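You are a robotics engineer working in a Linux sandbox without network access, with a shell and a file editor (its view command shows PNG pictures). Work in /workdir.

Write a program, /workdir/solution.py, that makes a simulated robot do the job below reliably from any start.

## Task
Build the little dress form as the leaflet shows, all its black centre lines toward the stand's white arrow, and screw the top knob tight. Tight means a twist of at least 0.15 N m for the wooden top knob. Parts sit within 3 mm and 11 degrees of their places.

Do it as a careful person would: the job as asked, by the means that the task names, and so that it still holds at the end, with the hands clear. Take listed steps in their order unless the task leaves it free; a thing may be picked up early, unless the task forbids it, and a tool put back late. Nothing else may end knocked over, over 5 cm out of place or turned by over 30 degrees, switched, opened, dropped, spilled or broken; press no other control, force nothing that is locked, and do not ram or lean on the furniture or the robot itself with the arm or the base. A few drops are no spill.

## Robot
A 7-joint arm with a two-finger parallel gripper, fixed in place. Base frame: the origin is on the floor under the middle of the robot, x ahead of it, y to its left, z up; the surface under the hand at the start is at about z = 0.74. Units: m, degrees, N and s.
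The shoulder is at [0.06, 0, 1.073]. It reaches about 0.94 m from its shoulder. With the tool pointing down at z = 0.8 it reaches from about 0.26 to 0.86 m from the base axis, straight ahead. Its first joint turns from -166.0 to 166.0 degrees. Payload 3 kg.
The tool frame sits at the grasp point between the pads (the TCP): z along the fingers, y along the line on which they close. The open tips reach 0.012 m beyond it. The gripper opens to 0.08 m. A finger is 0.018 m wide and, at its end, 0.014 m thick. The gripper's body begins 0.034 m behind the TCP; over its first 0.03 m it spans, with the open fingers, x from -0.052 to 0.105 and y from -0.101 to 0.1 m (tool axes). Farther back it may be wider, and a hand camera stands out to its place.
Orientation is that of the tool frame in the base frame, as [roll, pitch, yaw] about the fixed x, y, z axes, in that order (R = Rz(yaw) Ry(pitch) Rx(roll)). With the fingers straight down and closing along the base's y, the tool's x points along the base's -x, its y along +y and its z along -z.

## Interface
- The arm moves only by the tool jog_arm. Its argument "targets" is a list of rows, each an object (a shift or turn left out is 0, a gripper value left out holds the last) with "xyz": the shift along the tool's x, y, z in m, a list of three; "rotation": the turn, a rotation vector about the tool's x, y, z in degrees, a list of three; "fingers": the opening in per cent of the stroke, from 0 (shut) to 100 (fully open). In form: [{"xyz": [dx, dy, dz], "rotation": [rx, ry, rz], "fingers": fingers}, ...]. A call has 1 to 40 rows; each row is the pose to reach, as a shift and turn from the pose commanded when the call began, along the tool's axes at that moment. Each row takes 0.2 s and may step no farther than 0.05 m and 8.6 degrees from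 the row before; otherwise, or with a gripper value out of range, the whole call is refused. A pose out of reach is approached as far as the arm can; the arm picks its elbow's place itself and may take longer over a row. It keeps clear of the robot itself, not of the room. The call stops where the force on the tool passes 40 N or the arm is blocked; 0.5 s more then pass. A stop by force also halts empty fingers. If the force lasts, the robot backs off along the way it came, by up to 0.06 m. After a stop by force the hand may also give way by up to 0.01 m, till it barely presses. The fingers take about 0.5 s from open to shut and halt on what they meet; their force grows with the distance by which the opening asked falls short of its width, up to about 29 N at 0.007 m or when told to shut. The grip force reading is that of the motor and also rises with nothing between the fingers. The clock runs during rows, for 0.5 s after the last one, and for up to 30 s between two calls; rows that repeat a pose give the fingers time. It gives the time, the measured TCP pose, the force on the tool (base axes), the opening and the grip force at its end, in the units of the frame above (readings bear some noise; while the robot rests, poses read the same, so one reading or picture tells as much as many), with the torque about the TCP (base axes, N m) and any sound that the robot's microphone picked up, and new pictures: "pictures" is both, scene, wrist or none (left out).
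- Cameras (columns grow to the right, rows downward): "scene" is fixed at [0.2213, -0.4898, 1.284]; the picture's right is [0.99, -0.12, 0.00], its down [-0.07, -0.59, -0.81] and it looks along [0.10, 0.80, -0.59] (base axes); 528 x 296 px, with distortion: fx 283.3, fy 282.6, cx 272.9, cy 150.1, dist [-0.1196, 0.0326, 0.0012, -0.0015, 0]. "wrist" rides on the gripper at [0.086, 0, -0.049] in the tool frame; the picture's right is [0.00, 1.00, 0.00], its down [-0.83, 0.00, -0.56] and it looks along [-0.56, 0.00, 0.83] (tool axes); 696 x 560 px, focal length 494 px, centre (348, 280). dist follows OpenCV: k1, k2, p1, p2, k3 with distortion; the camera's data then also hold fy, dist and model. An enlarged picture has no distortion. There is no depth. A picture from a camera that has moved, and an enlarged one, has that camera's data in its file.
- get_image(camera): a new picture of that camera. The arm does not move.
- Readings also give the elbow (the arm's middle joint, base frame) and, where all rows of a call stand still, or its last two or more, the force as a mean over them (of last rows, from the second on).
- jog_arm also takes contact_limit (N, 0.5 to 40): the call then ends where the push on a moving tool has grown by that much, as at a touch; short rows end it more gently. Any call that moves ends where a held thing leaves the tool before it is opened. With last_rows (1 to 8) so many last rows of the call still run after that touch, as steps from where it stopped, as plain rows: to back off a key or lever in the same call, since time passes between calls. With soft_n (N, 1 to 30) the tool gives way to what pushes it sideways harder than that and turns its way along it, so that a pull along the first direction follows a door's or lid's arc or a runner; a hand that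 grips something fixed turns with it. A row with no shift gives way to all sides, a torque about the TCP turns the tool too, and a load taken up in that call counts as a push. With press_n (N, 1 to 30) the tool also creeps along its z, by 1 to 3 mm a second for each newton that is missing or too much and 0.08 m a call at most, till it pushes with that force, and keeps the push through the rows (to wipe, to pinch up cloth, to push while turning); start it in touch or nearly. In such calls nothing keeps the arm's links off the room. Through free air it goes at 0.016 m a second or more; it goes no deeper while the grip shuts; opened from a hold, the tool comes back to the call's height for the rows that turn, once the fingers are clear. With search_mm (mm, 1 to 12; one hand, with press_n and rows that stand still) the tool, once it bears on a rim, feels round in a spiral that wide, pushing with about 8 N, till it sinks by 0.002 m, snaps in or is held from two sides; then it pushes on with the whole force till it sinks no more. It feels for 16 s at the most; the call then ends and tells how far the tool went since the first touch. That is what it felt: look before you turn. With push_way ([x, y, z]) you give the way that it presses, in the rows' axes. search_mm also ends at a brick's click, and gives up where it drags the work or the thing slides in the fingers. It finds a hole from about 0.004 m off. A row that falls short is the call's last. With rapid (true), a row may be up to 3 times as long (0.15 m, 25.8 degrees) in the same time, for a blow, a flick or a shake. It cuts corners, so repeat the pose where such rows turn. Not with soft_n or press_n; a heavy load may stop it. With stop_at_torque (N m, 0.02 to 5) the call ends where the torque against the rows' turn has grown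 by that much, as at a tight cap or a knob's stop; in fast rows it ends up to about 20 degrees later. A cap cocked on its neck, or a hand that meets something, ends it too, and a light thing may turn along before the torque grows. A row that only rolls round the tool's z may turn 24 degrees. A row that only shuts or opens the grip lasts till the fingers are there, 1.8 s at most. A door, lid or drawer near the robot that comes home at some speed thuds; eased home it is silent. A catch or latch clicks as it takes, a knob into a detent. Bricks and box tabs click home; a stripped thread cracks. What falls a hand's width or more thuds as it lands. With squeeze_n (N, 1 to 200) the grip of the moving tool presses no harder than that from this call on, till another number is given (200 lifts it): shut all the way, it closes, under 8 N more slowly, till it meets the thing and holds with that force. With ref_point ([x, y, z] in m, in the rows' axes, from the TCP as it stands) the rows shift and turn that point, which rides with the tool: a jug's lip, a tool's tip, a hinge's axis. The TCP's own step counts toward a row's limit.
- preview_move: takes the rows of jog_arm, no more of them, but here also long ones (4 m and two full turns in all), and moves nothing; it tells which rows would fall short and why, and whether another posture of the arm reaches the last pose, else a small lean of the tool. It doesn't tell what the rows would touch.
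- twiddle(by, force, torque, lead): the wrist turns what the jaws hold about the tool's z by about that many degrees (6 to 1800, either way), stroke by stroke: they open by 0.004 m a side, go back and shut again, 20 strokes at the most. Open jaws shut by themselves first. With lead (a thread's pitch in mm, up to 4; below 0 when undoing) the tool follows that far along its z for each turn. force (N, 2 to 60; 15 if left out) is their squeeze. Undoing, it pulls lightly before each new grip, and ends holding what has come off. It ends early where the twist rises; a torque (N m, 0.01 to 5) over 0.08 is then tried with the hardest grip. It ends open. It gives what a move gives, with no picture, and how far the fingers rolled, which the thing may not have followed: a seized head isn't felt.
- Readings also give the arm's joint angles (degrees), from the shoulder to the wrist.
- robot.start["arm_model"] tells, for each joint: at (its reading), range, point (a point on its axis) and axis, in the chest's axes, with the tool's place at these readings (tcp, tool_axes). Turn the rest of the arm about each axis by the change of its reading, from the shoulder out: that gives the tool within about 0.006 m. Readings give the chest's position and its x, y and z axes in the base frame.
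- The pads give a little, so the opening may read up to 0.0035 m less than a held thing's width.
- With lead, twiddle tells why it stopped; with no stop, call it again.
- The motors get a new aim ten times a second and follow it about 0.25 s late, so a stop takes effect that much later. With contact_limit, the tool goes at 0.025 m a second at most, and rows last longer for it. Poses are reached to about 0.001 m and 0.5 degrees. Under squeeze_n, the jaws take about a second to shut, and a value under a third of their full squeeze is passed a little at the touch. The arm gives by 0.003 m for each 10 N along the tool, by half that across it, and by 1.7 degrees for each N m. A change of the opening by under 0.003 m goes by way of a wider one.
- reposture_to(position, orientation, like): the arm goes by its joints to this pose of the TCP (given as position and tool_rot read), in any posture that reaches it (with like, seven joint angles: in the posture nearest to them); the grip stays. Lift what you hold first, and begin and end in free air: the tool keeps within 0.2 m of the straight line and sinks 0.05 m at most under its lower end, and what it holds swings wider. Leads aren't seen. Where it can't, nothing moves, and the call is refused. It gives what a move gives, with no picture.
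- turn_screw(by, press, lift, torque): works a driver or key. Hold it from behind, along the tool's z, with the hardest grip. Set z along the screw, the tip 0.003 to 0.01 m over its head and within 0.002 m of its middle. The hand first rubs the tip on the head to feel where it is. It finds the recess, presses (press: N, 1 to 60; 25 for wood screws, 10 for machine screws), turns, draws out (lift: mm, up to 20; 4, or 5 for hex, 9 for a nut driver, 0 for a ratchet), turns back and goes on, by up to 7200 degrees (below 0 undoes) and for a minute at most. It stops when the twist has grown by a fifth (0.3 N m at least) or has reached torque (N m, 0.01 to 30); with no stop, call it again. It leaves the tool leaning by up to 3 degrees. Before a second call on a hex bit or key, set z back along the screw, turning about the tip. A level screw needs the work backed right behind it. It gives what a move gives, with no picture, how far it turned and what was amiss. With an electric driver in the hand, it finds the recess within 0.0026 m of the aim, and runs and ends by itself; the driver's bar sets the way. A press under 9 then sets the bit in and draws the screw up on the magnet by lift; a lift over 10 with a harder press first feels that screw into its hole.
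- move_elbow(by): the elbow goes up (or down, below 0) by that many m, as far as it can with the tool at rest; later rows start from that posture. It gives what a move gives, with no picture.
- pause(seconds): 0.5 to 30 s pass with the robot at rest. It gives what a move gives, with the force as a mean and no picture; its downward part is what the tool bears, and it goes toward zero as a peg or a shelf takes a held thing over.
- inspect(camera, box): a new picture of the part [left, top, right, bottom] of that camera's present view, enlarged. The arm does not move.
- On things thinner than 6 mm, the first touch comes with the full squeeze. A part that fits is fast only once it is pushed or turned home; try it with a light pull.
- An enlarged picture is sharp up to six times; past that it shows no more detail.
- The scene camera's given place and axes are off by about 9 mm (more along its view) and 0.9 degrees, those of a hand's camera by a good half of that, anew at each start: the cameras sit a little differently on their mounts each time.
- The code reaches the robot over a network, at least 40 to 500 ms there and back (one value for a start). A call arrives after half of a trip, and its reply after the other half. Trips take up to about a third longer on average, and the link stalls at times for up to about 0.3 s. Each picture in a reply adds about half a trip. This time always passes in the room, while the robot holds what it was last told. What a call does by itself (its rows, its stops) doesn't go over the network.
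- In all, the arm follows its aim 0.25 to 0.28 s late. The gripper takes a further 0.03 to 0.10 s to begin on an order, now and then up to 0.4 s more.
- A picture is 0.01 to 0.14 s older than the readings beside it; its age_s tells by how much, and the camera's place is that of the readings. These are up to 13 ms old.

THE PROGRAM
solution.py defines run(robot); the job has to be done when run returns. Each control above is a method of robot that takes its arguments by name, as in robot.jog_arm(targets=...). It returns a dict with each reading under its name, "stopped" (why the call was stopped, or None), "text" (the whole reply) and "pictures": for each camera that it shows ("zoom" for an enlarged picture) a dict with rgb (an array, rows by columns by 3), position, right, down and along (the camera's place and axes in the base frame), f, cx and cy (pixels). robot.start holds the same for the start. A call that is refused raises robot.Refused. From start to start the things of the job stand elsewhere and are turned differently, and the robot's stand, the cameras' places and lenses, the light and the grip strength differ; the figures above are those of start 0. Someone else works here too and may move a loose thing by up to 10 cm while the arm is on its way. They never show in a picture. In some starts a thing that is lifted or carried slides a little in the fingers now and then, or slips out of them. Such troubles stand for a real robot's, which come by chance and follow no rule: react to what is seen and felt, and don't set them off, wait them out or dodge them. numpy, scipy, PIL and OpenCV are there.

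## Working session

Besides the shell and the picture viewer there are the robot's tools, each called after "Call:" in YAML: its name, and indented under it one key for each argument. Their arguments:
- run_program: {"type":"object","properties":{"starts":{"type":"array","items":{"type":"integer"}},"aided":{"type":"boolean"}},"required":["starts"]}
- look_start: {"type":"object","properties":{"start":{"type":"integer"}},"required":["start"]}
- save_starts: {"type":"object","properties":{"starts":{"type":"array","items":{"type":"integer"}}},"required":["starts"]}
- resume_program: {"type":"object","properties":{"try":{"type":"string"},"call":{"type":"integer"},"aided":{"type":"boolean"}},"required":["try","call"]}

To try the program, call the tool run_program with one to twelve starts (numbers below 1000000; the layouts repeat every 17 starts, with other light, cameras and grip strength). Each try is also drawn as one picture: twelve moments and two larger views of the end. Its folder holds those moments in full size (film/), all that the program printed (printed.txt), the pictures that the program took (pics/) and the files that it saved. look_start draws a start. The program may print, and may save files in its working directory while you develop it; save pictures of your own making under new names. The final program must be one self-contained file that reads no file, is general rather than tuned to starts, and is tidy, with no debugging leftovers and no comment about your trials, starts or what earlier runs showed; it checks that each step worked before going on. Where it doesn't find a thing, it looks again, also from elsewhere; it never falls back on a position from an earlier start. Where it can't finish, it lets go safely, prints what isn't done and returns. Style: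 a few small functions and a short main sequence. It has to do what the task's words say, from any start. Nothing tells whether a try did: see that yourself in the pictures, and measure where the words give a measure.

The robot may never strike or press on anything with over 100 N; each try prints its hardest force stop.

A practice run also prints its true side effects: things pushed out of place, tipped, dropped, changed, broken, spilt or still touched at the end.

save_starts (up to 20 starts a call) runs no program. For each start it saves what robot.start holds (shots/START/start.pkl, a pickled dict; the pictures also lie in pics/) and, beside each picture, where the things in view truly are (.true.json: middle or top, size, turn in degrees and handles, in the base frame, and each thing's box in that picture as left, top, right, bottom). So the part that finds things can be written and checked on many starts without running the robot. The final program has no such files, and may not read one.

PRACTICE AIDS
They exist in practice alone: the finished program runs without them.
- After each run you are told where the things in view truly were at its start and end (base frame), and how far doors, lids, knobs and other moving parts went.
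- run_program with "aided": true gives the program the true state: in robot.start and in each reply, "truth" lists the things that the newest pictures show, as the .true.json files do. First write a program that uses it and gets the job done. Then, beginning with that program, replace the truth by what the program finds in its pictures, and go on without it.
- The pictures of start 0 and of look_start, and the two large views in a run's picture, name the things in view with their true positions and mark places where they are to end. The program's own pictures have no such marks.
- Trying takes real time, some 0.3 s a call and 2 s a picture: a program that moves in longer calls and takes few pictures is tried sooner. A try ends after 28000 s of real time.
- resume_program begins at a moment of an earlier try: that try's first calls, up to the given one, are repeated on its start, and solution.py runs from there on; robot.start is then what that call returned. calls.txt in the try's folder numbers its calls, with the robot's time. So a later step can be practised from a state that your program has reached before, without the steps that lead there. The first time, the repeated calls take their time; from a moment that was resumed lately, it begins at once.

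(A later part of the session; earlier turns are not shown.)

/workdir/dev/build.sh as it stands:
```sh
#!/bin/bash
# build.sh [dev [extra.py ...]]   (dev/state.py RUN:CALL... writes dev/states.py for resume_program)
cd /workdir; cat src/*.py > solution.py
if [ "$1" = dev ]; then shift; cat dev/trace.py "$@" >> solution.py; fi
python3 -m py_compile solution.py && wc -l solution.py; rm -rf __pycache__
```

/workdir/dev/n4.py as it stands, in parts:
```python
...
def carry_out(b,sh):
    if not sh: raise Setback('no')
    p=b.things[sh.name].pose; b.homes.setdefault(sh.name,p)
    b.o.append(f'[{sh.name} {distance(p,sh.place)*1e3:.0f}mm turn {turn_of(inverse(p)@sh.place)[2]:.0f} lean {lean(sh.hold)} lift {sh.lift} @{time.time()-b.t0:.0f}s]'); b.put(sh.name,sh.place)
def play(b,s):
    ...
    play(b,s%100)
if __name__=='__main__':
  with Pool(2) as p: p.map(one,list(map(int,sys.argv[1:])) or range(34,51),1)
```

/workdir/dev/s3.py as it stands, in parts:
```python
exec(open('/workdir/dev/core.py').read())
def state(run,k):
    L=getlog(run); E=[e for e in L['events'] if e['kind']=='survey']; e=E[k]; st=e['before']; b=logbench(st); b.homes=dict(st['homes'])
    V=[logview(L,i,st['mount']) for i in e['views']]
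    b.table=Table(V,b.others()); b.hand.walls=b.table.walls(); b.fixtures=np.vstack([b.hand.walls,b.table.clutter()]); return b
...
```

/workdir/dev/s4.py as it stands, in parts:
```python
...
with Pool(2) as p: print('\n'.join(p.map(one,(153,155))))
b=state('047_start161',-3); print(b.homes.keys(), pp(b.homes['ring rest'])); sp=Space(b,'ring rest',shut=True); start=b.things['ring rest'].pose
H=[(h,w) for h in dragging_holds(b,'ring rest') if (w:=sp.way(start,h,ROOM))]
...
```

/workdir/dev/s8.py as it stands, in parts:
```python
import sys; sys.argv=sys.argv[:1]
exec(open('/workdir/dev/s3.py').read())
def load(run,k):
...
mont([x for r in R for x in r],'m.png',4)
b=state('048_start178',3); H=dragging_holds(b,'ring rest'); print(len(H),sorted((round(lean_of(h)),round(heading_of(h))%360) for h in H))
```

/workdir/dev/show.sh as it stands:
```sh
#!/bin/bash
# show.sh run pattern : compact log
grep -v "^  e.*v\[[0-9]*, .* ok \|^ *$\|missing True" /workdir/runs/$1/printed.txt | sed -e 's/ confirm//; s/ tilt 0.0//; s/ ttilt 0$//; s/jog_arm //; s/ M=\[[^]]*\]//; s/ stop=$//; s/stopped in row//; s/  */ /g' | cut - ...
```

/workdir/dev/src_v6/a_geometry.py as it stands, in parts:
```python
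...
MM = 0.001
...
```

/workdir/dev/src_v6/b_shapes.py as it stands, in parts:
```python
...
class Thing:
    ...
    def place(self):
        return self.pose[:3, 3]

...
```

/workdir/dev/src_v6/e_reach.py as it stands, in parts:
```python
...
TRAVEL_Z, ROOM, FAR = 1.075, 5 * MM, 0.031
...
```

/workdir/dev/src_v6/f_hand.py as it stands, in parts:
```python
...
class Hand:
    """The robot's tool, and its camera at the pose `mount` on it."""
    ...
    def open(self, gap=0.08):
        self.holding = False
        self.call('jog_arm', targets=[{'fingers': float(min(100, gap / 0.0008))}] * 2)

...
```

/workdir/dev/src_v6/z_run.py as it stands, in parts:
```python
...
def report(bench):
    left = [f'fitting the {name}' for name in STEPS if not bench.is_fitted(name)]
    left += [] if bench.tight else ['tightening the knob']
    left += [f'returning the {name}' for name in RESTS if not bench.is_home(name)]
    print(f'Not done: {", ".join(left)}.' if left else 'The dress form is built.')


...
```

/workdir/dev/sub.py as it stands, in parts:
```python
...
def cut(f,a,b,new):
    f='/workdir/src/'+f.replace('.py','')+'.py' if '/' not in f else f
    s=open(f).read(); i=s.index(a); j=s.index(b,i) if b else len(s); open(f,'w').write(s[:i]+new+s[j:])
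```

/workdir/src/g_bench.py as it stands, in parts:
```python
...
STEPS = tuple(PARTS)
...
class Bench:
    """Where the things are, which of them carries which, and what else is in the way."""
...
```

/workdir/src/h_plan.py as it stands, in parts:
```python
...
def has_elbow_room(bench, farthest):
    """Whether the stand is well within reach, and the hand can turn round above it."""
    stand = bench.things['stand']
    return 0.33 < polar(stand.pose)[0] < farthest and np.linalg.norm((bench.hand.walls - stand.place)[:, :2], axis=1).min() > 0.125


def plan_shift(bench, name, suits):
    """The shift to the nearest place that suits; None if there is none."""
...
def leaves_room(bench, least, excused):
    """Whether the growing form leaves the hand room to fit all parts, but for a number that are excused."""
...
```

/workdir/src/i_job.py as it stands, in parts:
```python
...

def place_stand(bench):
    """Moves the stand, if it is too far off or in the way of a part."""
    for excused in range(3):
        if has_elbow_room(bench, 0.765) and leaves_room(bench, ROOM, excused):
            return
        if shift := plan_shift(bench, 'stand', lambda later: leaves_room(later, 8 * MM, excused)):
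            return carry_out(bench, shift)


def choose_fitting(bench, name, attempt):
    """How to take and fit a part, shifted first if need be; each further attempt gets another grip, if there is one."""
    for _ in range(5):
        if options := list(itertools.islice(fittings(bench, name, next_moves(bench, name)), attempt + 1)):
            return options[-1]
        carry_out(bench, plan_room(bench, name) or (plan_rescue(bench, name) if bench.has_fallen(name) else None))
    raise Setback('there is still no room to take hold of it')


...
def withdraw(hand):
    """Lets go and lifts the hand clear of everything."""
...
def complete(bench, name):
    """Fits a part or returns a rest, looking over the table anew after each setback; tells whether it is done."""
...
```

```bash
cd /workdir && cat > dev/e9.py <<'EOF'
from sub import *
cut('i_job','def place_stand','def choose_fitting','''def place_stand(bench):
    """Moves the stand to a good place; from far off that may take two shifts."""
    for _ in range(2):
        if (shift := plan_stand(bench)) is None:
            return
        carry_out(bench, shift)


''')
s=open('/workdir/src/h_plan.py').read()
open('/workdir/src/h_plan.py','w').write(s+'''

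def plan_stand(bench):
    """A shift of the stand, if it is too far off or in the way of a part and there is a better place."""
    for excused in range(3):
        if has_elbow_room(bench, 0.765) and leaves_room(bench, ROOM, excused):
            break
        if shift := plan_shift(bench, 'stand', lambda later: leaves_room(later, 8 * MM, excused)):
            return shift
    return None
''')
EOF
cd dev && python3 e9.py && cd .. && cat > dev/s9.py <<'EOF'
import sys; sys.argv=sys.argv[:1]
exec(open('/workdir/dev/n4.py').read().replace("if __name__=='__main__':","if 0:"))
exec(open('/workdir/dev/s3.py').read().replace("exec(open('/workdir/dev/core.py').read())",""))
def go(a):
    b=state(a,0); play(b,int(a[-3:]))
with Pool(2) as p: p.map(go,['048_start178','047_start161','048_start170','048_start171','048_start172','048_start177'],1)
EOF
python3 dev/s9.py | cut -c1-500; cat dev/state.py; grep -n "^ *\(8[01]\|17[2-5]\)\b" runs/048_start174/calls.txt | cut -c1-160
```

```text
161 L8 89s [stand 280mm turn -0 lean 15 lift 0.028 @7s] [stand 80mm turn -0 lean 0 lift 0.012 @78s] bra:-35s92/12 hip:-22s69/12 [waist 20mm turn 90 lean -22 lift 0.012 @82s] wai:-15s40/5 rib:-22/12 che:0s44/12 sho:0s22/12 nec:0/12 [ring rest 60mm turn -0 lean -15 lift 0 @85s] ste:-8/8 [ring rest 40mm turn -0 lean -8 lift 0 @87s] kno:0/12 fir:15h180/8 [arm rest 0mm turn -20 lean 0 lift 0.012 @89s] sec:8h180/8
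178 L8 99s [stand 280mm turn -0 lean 15 lift 0.028 @9s] [stand 80mm turn -0 lean 0 lift 0.012 @84s] bra:-35s92/12 hip:-22s69/12 [waist 0mm turn -135 lean 0 lift 0.055 @85s] wai:-22s37/12 rib:-22/12 [chest 20mm turn -0 lean -8 lift 0 @87s] che:-8s43/12 sho:0s22/12 nec:0/12 [ring rest 40mm turn -0 lean 8 lift 0 @90s] ste:22/5 [ring rest 20mm turn -0 lean 8 lift 0 @93s] kno:0/12 [arm rest 20mm turn -20 lean 0 lift 0.012 @96s] fir:15h165/8 [arm rest 20mm turn -0 lean -8 lift 0.012 @99s] sec:8h180/8
170 L0 44s [stand 60mm turn -0 lean 0 lift 0.012 @38s] bra:-35s92/12 hip:-22s69/12 [waist 0mm turn 45 lean 0 lift 0.012 @42s] wai:-22s37/12 rib:-22/12 che:-22/12 sho:-22/5 nec:0/12 ste:-8/12 kno:0/12 fir:8h180/8 sec:8h165/5
171 L1 44s [stand 20mm turn 0 lean 0 lift 0.012 @20s] bra:-35s92/8 hip:-22s69/12 wai:-8s42/5 rib:-22/12 [chest 130mm turn 0 lean -42 lift 0 @35s] che:-8s43/12 sho:0s22/12 nec:0/12 ste:0/12 kno:0/12 fir:8h180/8 [arm rest 100mm turn -20 lean -22 lift 0.012 @42s] sec:8h180/8 [arm rest 80mm turn 20 lean -8 lift 0.012 @44s]
172 L2 14s [stand 130mm turn -0 lean 8 lift 0.012 @9s] bra:-35s92/12 hip:-22s69/12 wai:0s46/5 rib:-22/12 che:0s44/12 sho:0s22/12 nec:0/12 ste:0/12 [knob 20mm turn 0 lean 8 lift 0.012 @14s] kno:0/12 fir:8h180/8 sec:8h180/8
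177 L7 17s [stand 40mm turn 0 lean 0 lift 0.012 @10s] bra:-35s92/12 hip:-22s69/12 wai:-28s35/12 rib:-22/12 che:0s44/12 sho:0s22/12 nec:0/12 ste:-28/5 kno:0/12 fir:8h180/8 [arm rest 0mm turn -20 lean 0 lift 0.012 @17s] sec:8h180/8
# state.py RUN:CALL ... -> dev/states.py with the bench states known at those calls
exec(open('/workdir/dev/core.py').read())
import base64
out='import base64 as _b64\n'
for a in sys.argv[1:]:
    run,call=a.split(':'); call=int(call); L=getlog(run)
    if 'mark' in L: st=L['mark'][2]
    else:
        at=lambda e: L['views'][e['views'][-1]]['call'] if e['views'] else 0
        later=[e for e in L['events'] if at(e)>call]; st=(later[0] if later else L['events'][-1])['before']
    e=next(e for e in L['events'] if e['kind']=='survey'); T=Table([logview(L,i,e['before']['mount']) for i in e['views']])
    st={**st,'homes':st.get('homes',{}),'table':(T.pose,T.size),'joints':L['calls'][call-1][2]['joint angles'],'tag':a}
    print(a,st['carriers'].keys(),st['found'])
    out+=f"_RESUME.append(_pickle.loads(_b64.b64decode({base64.b64encode(pickle.dumps(st))!r})))\n"
open('/workdir/dev/states.py','w').write(out)
80:80 197.5 s jog_arm
81:81 199.6 s jog_arm
172:172 407.9 s jog_arm
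173:173 409.1 s jog_arm
174:174 410.1 s jog_arm
175:175 411.3 s jog_arm
```

```bash
cd /workdir && python3 dev/state.py 048_start174:81 048_start174:173 && cat > dev/x_short.py <<'EOF'

def _run0(robot):
    bench = Bench(Hand(robot))
    withdraw(bench.hand)
    for name in STEPS[:2]:
        if not complete(bench, name): break
    withdraw(bench.hand); report(bench)
EOF
dev/build.sh dev dev/states.py dev/x_short.py
```

```text
048_start174:81 dict_keys(['steel ring', 'first arm', 'second arm']) {'waist', 'shoulder', 'neck', 'ring rest', 'chest', 'stand', 'knob', 'arm rest', 'rib', 'hip'}
048_start174:173 dict_keys(['steel ring', 'first arm', 'second arm']) {'waist', 'shoulder', 'neck', 'ring rest', 'chest', 'stand', 'knob', 'arm rest', 'rib', 'hip'}
1938 solution.py
```

Call:
resume_program:
  try: "048_start174"
  call: 173
  aided: true

```text
start 174: the program ran to its end; ended at 722 s after 155 calls; force stops 0; side effects: none; picture: runs/049_start174/film.png
truly, at the start (base frame, m): form stand middle [0.153, 0.466, 0.864], turned 35.0 degrees; brass seat ring middle [0.354, 0.445, 0.751], turned 158.0 degrees; hip section middle [-0.033, 0.511, 0.758], turned -135.0 degrees; waist section middle [0.553, 0.316, 0.756], turned 180.0 degrees; rib section middle [-0.161, 0.527, 0.754], turned -118.0 degrees; chest section middle [0.6, 0.422, 0.756], turned 66.0 degrees; shoulder section middle [0.299, 0.67, 0.755], turned 48.0 degrees; neck section middle [0.009, 0.402, 0.75], turned 45.0 degrees; steel neck ring middle [0.419, 0.419, 0.751], turned 158.0 degrees; padded arm middle [0.498, 0.57, 0.835], turned -6.0 degrees; padded arm middle [0.436, 0.577, 0.835], turned 174.0 degrees; wooden top knob middle [0.449, 0.328, 0.755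], turned 49.0 degrees; ring rest middle [0.384, 0.433, 0.744], turned -22.0 degrees; arm rest middle [0.467, 0.573, 0.82], turned -6.0 degrees
truly, at the end (base frame, m): form stand middle [0.151, 0.466, 0.864], turned 39.0 degrees; hip section middle [0.152, 0.467, 0.814], turned 39.0 degrees; waist section middle [0.553, 0.316, 0.756], turned 180.0 degrees; rib section middle [-0.161, 0.527, 0.754], turned -118.0 degrees; chest section middle [0.6, 0.422, 0.756], turned 66.0 degrees; shoulder section middle [0.299, 0.67, 0.755], turned 48.0 degrees; neck section middle [0.009, 0.402, 0.75], turned 45.0 degrees; steel neck ring middle [0.419, 0.419, 0.751], turned 158.0 degrees; padded arm middle [0.498, 0.57, 0.835], turned -6.0 degrees; padded arm middle [0.436, 0.577, 0.835], turned 174.0 degrees; wooden top knob middle [0.449, 0.328, 0.755], turned 49.0 degrees; dress form leaflet middle [-0.023, 0.719, 0.873], turned 1.0 degrees; ring rest middle [0.384, 0.433, 0.744], turned -22.0 degrees; arm rest middle [0.467, 0.573, 0.82], turned -6.0 degrees
```

Call:
resume_program:
  try: "048_start174"
  call: 81
  aided: true

```text
start 174: the program ran to its end; ended at 863 s after 317 calls; force stops 0; side effects: none; picture: runs/050_start174/film.png
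truly, at the start (base frame, m): form stand middle [0.153, 0.466, 0.864], turned 35.0 degrees; brass seat ring middle [0.354, 0.445, 0.751], turned 158.0 degrees; hip section middle [-0.033, 0.511, 0.758], turned -135.0 degrees; waist section middle [0.553, 0.316, 0.756], turned 180.0 degrees; rib section middle [-0.161, 0.527, 0.754], turned -118.0 degrees; chest section middle [0.6, 0.422, 0.756], turned 66.0 degrees; shoulder section middle [0.299, 0.67, 0.755], turned 48.0 degrees; neck section middle [0.009, 0.402, 0.75], turned 45.0 degrees; steel neck ring middle [0.419, 0.419, 0.751], turned 158.0 degrees; padded arm middle [0.498, 0.57, 0.835], turned -6.0 degrees; padded arm middle [0.436, 0.577, 0.835], turned 174.0 degrees; wooden top knob middle [0.449, 0.328, 0.755], turned 49.0 degrees; ring rest middle [0.384, 0.433, 0.744], turned -22.0 degrees; arm rest middle [0.467, 0.573, 0.82], turned -6.0 degrees
truly, at the end (base frame, m): form stand middle [0.145, 0.464, 0.864], turned 35.0 degrees; hip section middle [0.145, 0.464, 0.814], turned 35.0 degrees; waist section middle [0.553, 0.316, 0.756], turned 180.0 degrees; rib section middle [-0.161, 0.527, 0.754], turned -118.0 degrees; chest section middle [0.6, 0.422, 0.756], turned 66.0 degrees; shoulder section middle [0.299, 0.67, 0.755], turned 48.0 degrees; neck section middle [0.009, 0.402, 0.75], turned 45.0 degrees; steel neck ring middle [0.419, 0.419, 0.751], turned 158.0 degrees; padded arm middle [0.498, 0.57, 0.835], turned -6.0 degrees; padded arm middle [0.436, 0.577, 0.835], turned 174.0 degrees; wooden top knob middle [0.449, 0.328, 0.755], turned 49.0 degrees; dress form leaflet middle [-0.023, 0.719, 0.873], turned 1.0 degrees; ring rest middle [0.384, 0.433, 0.744], turned -22.0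 degrees; arm rest middle [0.467, 0.573, 0.82], turned -6.0 degrees
```

```bash
cd /workdir && W=170 dev/show.sh 049_start174 | grep -v "NO 0.[01]" | head -50; echo ======; W=170 dev/show.sh 050_start174 | grep -v "NO 0.[01]" | head -90
```

```text
RESUME 048_start174:173
 e16 #28 brass ring v[5, 6, 7] NO 0.25 (360.7,439.8,748.0) yaw -21.8 step [ 7.8 -1.9 0. ] [0. 0. 0.] | err [209.7 -28.2] dz -209.0 dyaw 38.2 ttilt 16
 mount [-0.23 0.03 -0.04] [-0.02 0.03 -0.1 ] 8 views [0.82, 0.8, 0.6, 0.52, 0.74, 0.77, 0.72, 0.75, 0.77, 0.79, 0.68]
 e17 survey 7s table (783.6,247.3,740.0) yaw 89.4 [0.59 1.23]
FIT brass ring lean 0 heading 0 need 0.005 slide 0 RIGHT 11 -> 0 (354.3,444.9,748.0) yaw -22.1
 e18 #33 brass ring v[8] ok 0.46 (150.8,468.4,963.6) yaw 81.8 tilt 12.0 step [ 0.4 0.5 -0.1] [ 0. 0. -0.] | err [-0.2 0.4] dz 6.6 dyaw 141.8 ttilt 16
 #41 t=492 {'contact_limit': 4} p=[152.8, 465.8, 978.2] F=[-0.3, 0.2, -0.3] gap=0.061 j7=-15.2 
 #48 t=498 {} p=[151.5, 466.3, 975.1] F=[3.5, 2.8, 0.2] gap=0.0439 j7=-14.9 
 #53 t=511 {'contact_limit': 4} p=[354.5, 443.4, 763.1] F=[-0.5, -0.3, -0.5] gap=0.0434 j7=81.6 
 #54 t=514 {'contact_limit': 4} p=[355.3, 444.6, 759.8] F=[0.5, -0.5, -0.3] gap=0.0433 j7=81.6 stop= 11: contact
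brass ring: it had fallen over and has been turned
 mount [-0.32 -0.41 0.05] [-0.05 0.03 -0.07] 8 views [0.81, 0.79, 0.61, 0.7, 0.75, 0.72, 0.73, 0.78, 0.79, 0.66]
 e36 survey 6s table (783.3,245.7,740.0) yaw 89.2 [0.591 1.235]
FIT brass ring lean -35 heading 15 need 0.008 slide 92
 e37 #89 brass ring v[17] ok 0.58 (355.1,444.9,748.0) yaw -21.9 step [0.2 0.4 0. ] [0. 0. 0.] | err [ 0.1 -0.1] dz 0.0 dyaw 138.1
 #94 t=600 {'contact_limit': 4} p=[361.4, 444.0, 761.5] F=[0.2, 0.0, -0.3] gap=0.0609 j7=28.2 
 #100 t=606 {} p=[360.0, 444.3, 760.3] F=[0.2, -1.0, 0.5] gap=0.0439 j7=28.2 
 e38 #105 brass ring v[18] ok 0.44 (145.3,470.6,1006.8) yaw 126.3 tilt 21.0 step [0. 0. 0.1] [ 0. -0. 0.] | err [-0.7 0.6] dz 10.8 dyaw 138.3 ttilt 21
 e39 #105 stand v[18] ok 0.67 (151.3,468.0,740.0) yaw -52.5 step [0.1 0.5 0. ] [0. 0. 0.4] | err [ 0.3 -0. ] dz 0.0 dyaw 0.5
 #108 t=625 {'contact_limit': 3} p=[147.0, 471.3, 896.2] F=[0.4, -0.6, -0.3] gap=0.0431 j7=-30.9 stop= 4: contact
 #109 t=626 {} p=[147.0, 471.3, 896.2] F=[0.6, -0.8, -1.2] gap=0.0606 j7=-30.9 thud
 e40 #113 stand v[19] ok 0.61 (151.1,468.1,740.0) yaw -52.6 step [-0.1 0.4 0. ] [0. 0. 0.3] | err [0.1 0.1] dz 0.0 dyaw 0.4
 e41 #113 brass ring v[19] ok 0.51 (151.0,468.1,787.9) yaw 127.4 step [ 0.1 0. -2.1] [0. 0. 0.] | err [0. 0.1] dz -2.1 dyaw 142.4
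FIT hip lean -22 heading 90 need 0.012 slide 69
 e42 #118 hip v[20] ok 0.58 (-33.3,511.5,740.0) yaw 134.5 step [-0.1 -0.5 0. ] [ 0. 0. -0.6] | err [-0.3 0.5] dz 0.0 dyaw -0.5
 #126 t=650 {'contact_limit': 4} p=[-42.5, 500.5, 775.4] F=[0.2, -0.4, 1.0] gap=0.0692 j7=-55.4 
 #131 t=654 {} p=[-42.9, 501.4, 772.6] F=[0.1, 0.1, -0.4] gap=0.0527 j7=-56.5 
 e43 #137 hip v[21] ok 0.50 (154.7,470.0,1007.1) yaw -52.8 tilt 7.4 step [-0. -0. -0.4] [-0. -0. -0.] | err [1.7 1. ] dz 6.1 dyaw -0.8 ttilt 7
 e44 #137 stand v[21] ok 0.64 (151.1,468.2,740.0) yaw -53.2 step [-0.1 0.1 0. ] [ 0. 0. -0.7] | err [0.1 0.2] dz 0.0 dyaw -0.2
 #144 t=675 {'contact_limit': 3} p=[161.6, 476.7, 1003.4] F=[0.7, 0.6, -1.8] gap=0.0527 j7=30.8 stop= 2: contact
 #145 t=686 {'press_n': 4, 'search_mm': 4} p=[161.8, 476.1, 947.5] F=[0.1, 0.6, -0.3] gap=0.0527 j7=29.8 
 #146 t=687 {'contact_limit': 3} p=[161.4, 476.2, 944.1] F=[0.6, 0.9, -0.6] gap=0.0527 j7=29.8 stop= 1: contact
 #147 t=711 {'press_n': 4, 'search_mm': 4} p=[161.8, 475.2, 895.5] F=[1.3, -1.7, 0.2] gap=0.0527 j7=28.5 
 e45 #153 stand v[22] ok 0.67 (151.9,466.4,740.0) yaw -51.6 step [ 1.9 -0.4 0. ] [0. 0. 1.] | err [0.9 0.4] dz 0.0 dyaw -0.6
 e46 #153 hip v[22] ok 0.77 (151.9,466.6,793.4) yaw -50.9 step [-0.2 0.1 -2.6] [0. 0. 0.7] | err [-0.1 -0.4] dz -2.6 dyaw 0.1
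Not done: fitting the waist, fitting the rib, fitting the chest, fitting the shoulder, fitting the neck, fitting the steel ring, fitting the knob, fitting the first arm, 
======
RESUME 048_start174:81
 mount [ 0.31 0.22 -0.38] [ 0.03 -0.05 -0.01] 8 views [0.8, 0.76, 0.59, 0.62, 0.75, 0.82, 0.81, 0.75, 0.68, 0.71, 0.78]
 e17 survey 7s table (783.2,245.6,740.0) yaw 89.2 [0.594 1.231]
FIT brass ring lean 8 heading 60 need 0.005 slide 0 RIGHT -9 -> 8 (354.5,445.1,748.0) yaw -22.1
 e18 #31 brass ring v[8] ok 0.49 (358.4,460.1,745.4) yaw -2.5 tilt 16.8 step [-0.4 0.8 0.2] [ 0. -0. 0.] | err [-0.6 -0.9] dz 5.4 dyaw -68.5 ttilt 18
 #35 t=280 {'contact_limit': 4} p=[359.3, 462.5, 759.2] F=[0.1, 0.5, -0.4] gap=0.0609 j7=-3.6 
 #39 t=284 {} p=[360.0, 463.6, 758.3] F=[-0.3, -0.4, 0.4] gap=0.0437 j7=-4.0 
 #43 t=295 {'contact_limit': 4} p=[353.1, 444.0, 764.7] F=[0.8, 0.1, -0.9] gap=0.0437 j7=14.6 
 #44 t=298 {'contact_limit': 4} p=[354.3, 444.8, 760.3] F=[0.1, -0.2, 1.2] gap=0.0437 j7=14.6 stop= 11: contact
brass ring: it had fallen over and has been turned
 mount [-0.15 -0.58 -0.16] [-0.05 0.02 0.02] 8 views [0.79, 0.76, 0.61, 0.71, 0.81, 0.8, 0.73, 0.67, 0.71, 0.77]
 e36 survey 6s table (783.4,245.6,740.0) yaw 89.2 [0.594 1.231]
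FIT brass ring lean -35 heading 15 need 0.008 slide 92
 e37 #79 brass ring v[17] ok 0.57 (353.7,444.8,748.0) yaw -22.1 step [-0.6 -0.2 0. ] [ 0. 0. -0.] | err [-0.3 -0.2] dz 0.0 dyaw -68.1
 #84 t=386 {'contact_limit': 4} p=[359.5, 443.7, 763.5] F=[0.0, -0.6, 0.1] gap=0.0607 j7=36.0 
 #88 t=390 {} p=[359.0, 443.9, 760.4] F=[0.1, 0.2, -0.1] gap=0.0434 j7=35.8 
 #92 t=400 {} p=[186.0, 471.0, 1076.4] F=[-2.3, 0.0, 0.1] gap=0.0 j7=-31.5 thud stop= 9: the held thing left the tool
brass ring: it slipped out of the fingers
 e54 #120 brass ring v[23, 24, 25] NO 0.27 (361.4,440.5,748.0) yaw -21.9 step [ 8.2 -1.4 0. ] [0. 0. 0.] | err [ 86.4 -28.5] dz 8.0 dyaw -26.9 ttilt 180
STRAY brass ring True (275.0,468.9,740.0) yaw 37.9 mid [275. 469. 745.]
 truth [0.275, 0.469, 0.743] 180
 mount [-0.2 0.43 -0.12] [ 0.08 0.04 -0.05] 11 views [0.8, 0.77, 0.57, 0.62, 0.74, 0.83, 0.8, 0.76, 0.67, 0.73, 0.78]
 e55 survey 14s table (783.4,245.6,740.0) yaw 89.2 [0.59 1.231]
SHIFT stand (153.3,465.6,740.0) yaw -54.5 -> (149.4,446.0,740.0) yaw -54.5 tilt 0.0 lift 0.012 lean 0
 e56 #136 stand v[29] ok 0.63 (153.7,465.8,740.0) yaw -55.7 step [0.1 0.5 0. ] [ 0. 0. -1.2] | err [ 0.7 -0.2] dz 0.0 dyaw -0.7
 #140 t=510 {'contact_limit': 4} p=[153.4, 465.5, 961.9] F=[-0.5, 0.9, -0.4] gap=0.0256 j7=43.1 
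 #142 t=512 {} p=[153.3, 465.6, 960.8] F=[-0.2, 1.0, 0.4] gap=0.0099 j7=43.0 
 #144 t=514 {'contact_limit': 4} p=[149.1, 446.2, 963.2] F=[0.1, 1.0, -13.9] gap=0.0099 j7=42.2 
 #145 t=516 {'contact_limit': 4} p=[150.6, 445.9, 961.3] F=[0.7, -0.9, -12.7] gap=0.0099 j7=41.9 stop= 9: contact
 mount [-0.06 0.31 -0.02] [ 0.05 -0.01 0.02] 8 views [0.79, 0.76, 0.62, 0.63, 0.74, 0.82, 0.81, 0.74, 0.66, 0.72, 0.77]
 e71 survey 6s table (783.4,245.8,740.0) yaw 89.2 [0.59 1.342]
SHIFTED (151.7,445.3,740.0) yaw -55.1
SHIFT stand (151.7,445.3,740.0) yaw -55.1 -> (145.4,464.3,740.0) yaw -55.1 tilt 0.0 lift 0.012 lean 0
 e72 #180 stand v[38] ok 0.65 (152.1,445.4,740.0) yaw -55.7 step [0.2 0.3 0. ] [ 0. 0. -0.7] | err [0.1 0.4] dz 0.0 dyaw -0.7
 #187 t=601 {'contact_limit': 4} p=[151.4, 445.3, 961.7] F=[-1.2, 0.0, -0.4] gap=0.0261 j7=43.4 
 #189 t=603 {} p=[152.2, 445.4, 960.3] F=[-0.3, 0.7, 0.5] gap=0.01 j7=43.7 
 #191 t=605 {'contact_limit': 4} p=[145.6, 463.4, 965.9] F=[0.4, 0.3, -13.5] gap=0.0099 j7=44.5 
 mount [-0.29 0.16 0.09] [0.03 0.02 0.01] 8 views [0.79, 0.76, 0.62, 0.61, 0.73, 0.82, 0.81, 0.74, 0.67, 0.71, 0.76]
 e87 survey 5s table (783.3,244.2,740.0) yaw 89.0 [0.59 1.342]
SHIFTED (145.0,464.3,740.0) yaw -55.4
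FIT brass ring lean -15 heading -195 need 0.005 slide 0 RIGHT -15 -> -15 (354.3,444.9,748.0) yaw -22.0
 e88 #224 brass ring v[47] ok 0.61 (274.8,469.1,740.0) yaw 54.9 step [-0.2 0.5 0. ] [0. 0. 0.] | err [-0.2 0.1] dz 0.0 dyaw 49.9 ttilt 180
 #227 t=682 {'contact_limit': 4} p=[274.3, 469.8, 756.5] F=[0.3, 0.1, 0.1] gap=0.0609 j7=-117.5 
 #231 t=686 {} p=[274.2, 469.5, 754.1] F=[1.5, 0.2, 3.4] gap=0.0438 j7=-117.1 
 #235 t=698 {'contact_limit': 4} p=[353.3, 444.8, 765.4] F=[-0.1, -1.1, -1.3] gap=0.0438 j7=-53.3 
 #236 t=701 {'contact_limit': 4} p=[354.8, 446.0, 761.9] F=[-0.1, 0.4, 0.5] gap=0.0438 j7=-53.1 stop= 11: contact
brass ring: it had fallen over and has been turned
 mount [ 0.09 0.14 -0.2 ] [ 0.04 -0.03 0. ] 8 views [0.79, 0.76, 0.62, 0.71, 0.82, 0.81, 0.74, 0.68, 0.72, 0.78]
 e106 survey 4s table (783.4,245.6,740.0) yaw 89.2 [0.594 1.231]
FIT brass ring lean -35 heading -180 need 0.008 slide 92
 e107 #267 brass ring v[56] ok 0.55 (355.1,446.0,748.0) yaw -22.2 step [-0.2 0.6 0. ] [0. 0. 0.] | err [ 0.1 -0. ] dz 0.0 dyaw 50.8 ttilt 180
 #270 t=775 {'contact_limit': 4} p=[350.6, 448.3, 762.3] F=[0.3, -0.1, -0.1] gap=0.061 j7=-42.4 
 #272 t=777 {} p=[350.1, 447.2, 759.9] F=[-0.5, 0.1, 0.0] gap=0.0434 j7=-41.7 
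 e108 #276 brass ring v[57] ok 0.52 (140.9,461.6,1005.8) yaw 34.9 tilt 20.8 step [ 1. 0. -2.7] [-0. -0. -0.] | err [-2.1 -1.4] dz 8.8 dyaw 44.9 ttilt 159
 e109 #276 stand v[57] ok 0.65 (144.8,463.7,740.0) yaw -54.7 step [ 0.4 -0.4 0. ] [0. 0. 0.6] | err [-0.2 -0.3] dz 0.0 dyaw 0.3
 #280 t=791 {'contact_limit': 3} p=[141.4, 459.6, 983.1] F=[-0.8, -0.3, -0.3] gap=0.0426 j7=-80.6 stop= 2: contact
 #281 t=801 {'press_n': 4, 'search_mm': 4} p=[139.8, 460.4, 928.1] F=[-1.1, -0.5, -0.4] gap=0.0426 j7=-66.5 
 #282 t=803 {'contact_limit': 3} p=[139.0, 459.9, 894.2] F=[0.5, -0.2, -0.7] gap=0.0426 j7=-57.3 
 #283 t=804 {} p=[139.0, 459.8, 893.5] F=[-0.2, -0.1, -0.7] gap=0.06 j7=-57.0 thud
 e110 #287 stand v[58] ok 0.59 (144.6,464.2,740.0) yaw -54.7 step [-0.1 -0.3 0. ] [0. 0. 0.6] | err [-0.4 0.2] dz 0.0 dyaw 0.3
 e111 #287 brass ring v[58] ok 0.49 (144.7,464.0,791.2) yaw 35.3 step [-0.1 -0.1 1.2] [0. 0. 0.] | err [-0.3 0. ] dz 1.2 dyaw 47.3 ttilt 180
FIT hip lean -22 heading 90 need 0.012 slide 69
 e112 #291 hip v[59] ok 0.56 (-33.3,510.9,740.0) yaw 134.3 step [-0.3 0. 0. ] [ 0. 0. -0.7] | err [-0.3 -0.1] dz 0.0 dyaw -0.7
 #296 t=823 {'contact_limit': 4} p=[-42.6, 501.2, 773.8] F=[0.1, 0.0, -0.3] gap=0.0699 j7=-60.0 
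 #301 t=827 {} p=[-43.5, 501.0, 772.4] F=[-0.2, -0.5, 0.3] gap=0.0528 j7=-58.1 
 e113 #306 hip v[60] ok 0.58 (148.0,465.3,1007.9) yaw -54.5 tilt 8.5 step [-0. 0. 0.] [-0. -0. -0.] | err [2. 1.3] dz 6.9 dyaw -0.5 ttilt 8
 e114 #306 stand v[60] ok 0.64 (144.8,464.0,740.0) yaw -55.7 step [0.3 0. 0. ] [ 0. 0. -1.] | err [-0.2 -0. ] dz 0.0 dyaw -0.7
 #308 t=843 {'contact_limit': 3} p=[156.9, 474.1, 1002.4] F=[0.8, -1.2, 0.8] gap=0.0528 j7=32.3 stop= 2: contact
 #309 t=852 {'press_n': 4, 'search_mm': 4} p=[156.6, 473.1, 948.9] F=[0.2, 0.1, 0.2] gap=0.0528 j7=30.4 
 #310 t=855 {'contact_limit': 3} p=[156.7, 472.7, 897.4] F=[-1.2, 0.3, -0.6] gap=0.0528 j7=28.8 
 e115 #315 stand v[61] ok 0.68 (145.1,464.6,740.0) yaw -55.6 step [-0.1 0.6 0. ] [ 0. 0. -0.9] | err [0.1 0.6] dz 0.0 dyaw -0.6
 e116 #315 hip v[61] ok 0.77 (145.1,464.7,793.4) yaw -54.7 step [-0.1 0.1 -2.6] [0. 0. 0.8] | err [0.1 0.7] dz -2.6 dyaw 0.3
Not done: fitting the waist, fitting the rib, fitting the chest, fitting the shoulder, fitting the neck, fitting the steel ring, fitting the knob, fitting the first arm, 
```

```bash
cd /workdir && cp -r src dev/src_v7 && sed -e "s/for group in .*/for group in ((*SLABS, 'neck'), ('knob', 'steel ring', *ARMS, *ARMS)):/" dev/x_slip.py > dev/x_slip2.py && tail -6 dev/x_slip2.py && dev/build.sh dev dev/x_slip2.py
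```

```text
def _run0(robot):
    rng = np.random.default_rng(int(abs(robot.start['position'][0]) * 1e5 + abs(robot.start['pictures']['wrist']['f']) * 100))
    for group in ((*SLABS, 'neck'), ('knob', 'steel ring', *ARMS, *ARMS)):
        _SLIP[str(rng.choice(group))] = int(rng.integers(5, 24))
    print('SLIPS', _SLIP)
    _run1(robot)
1951 solution.py
```

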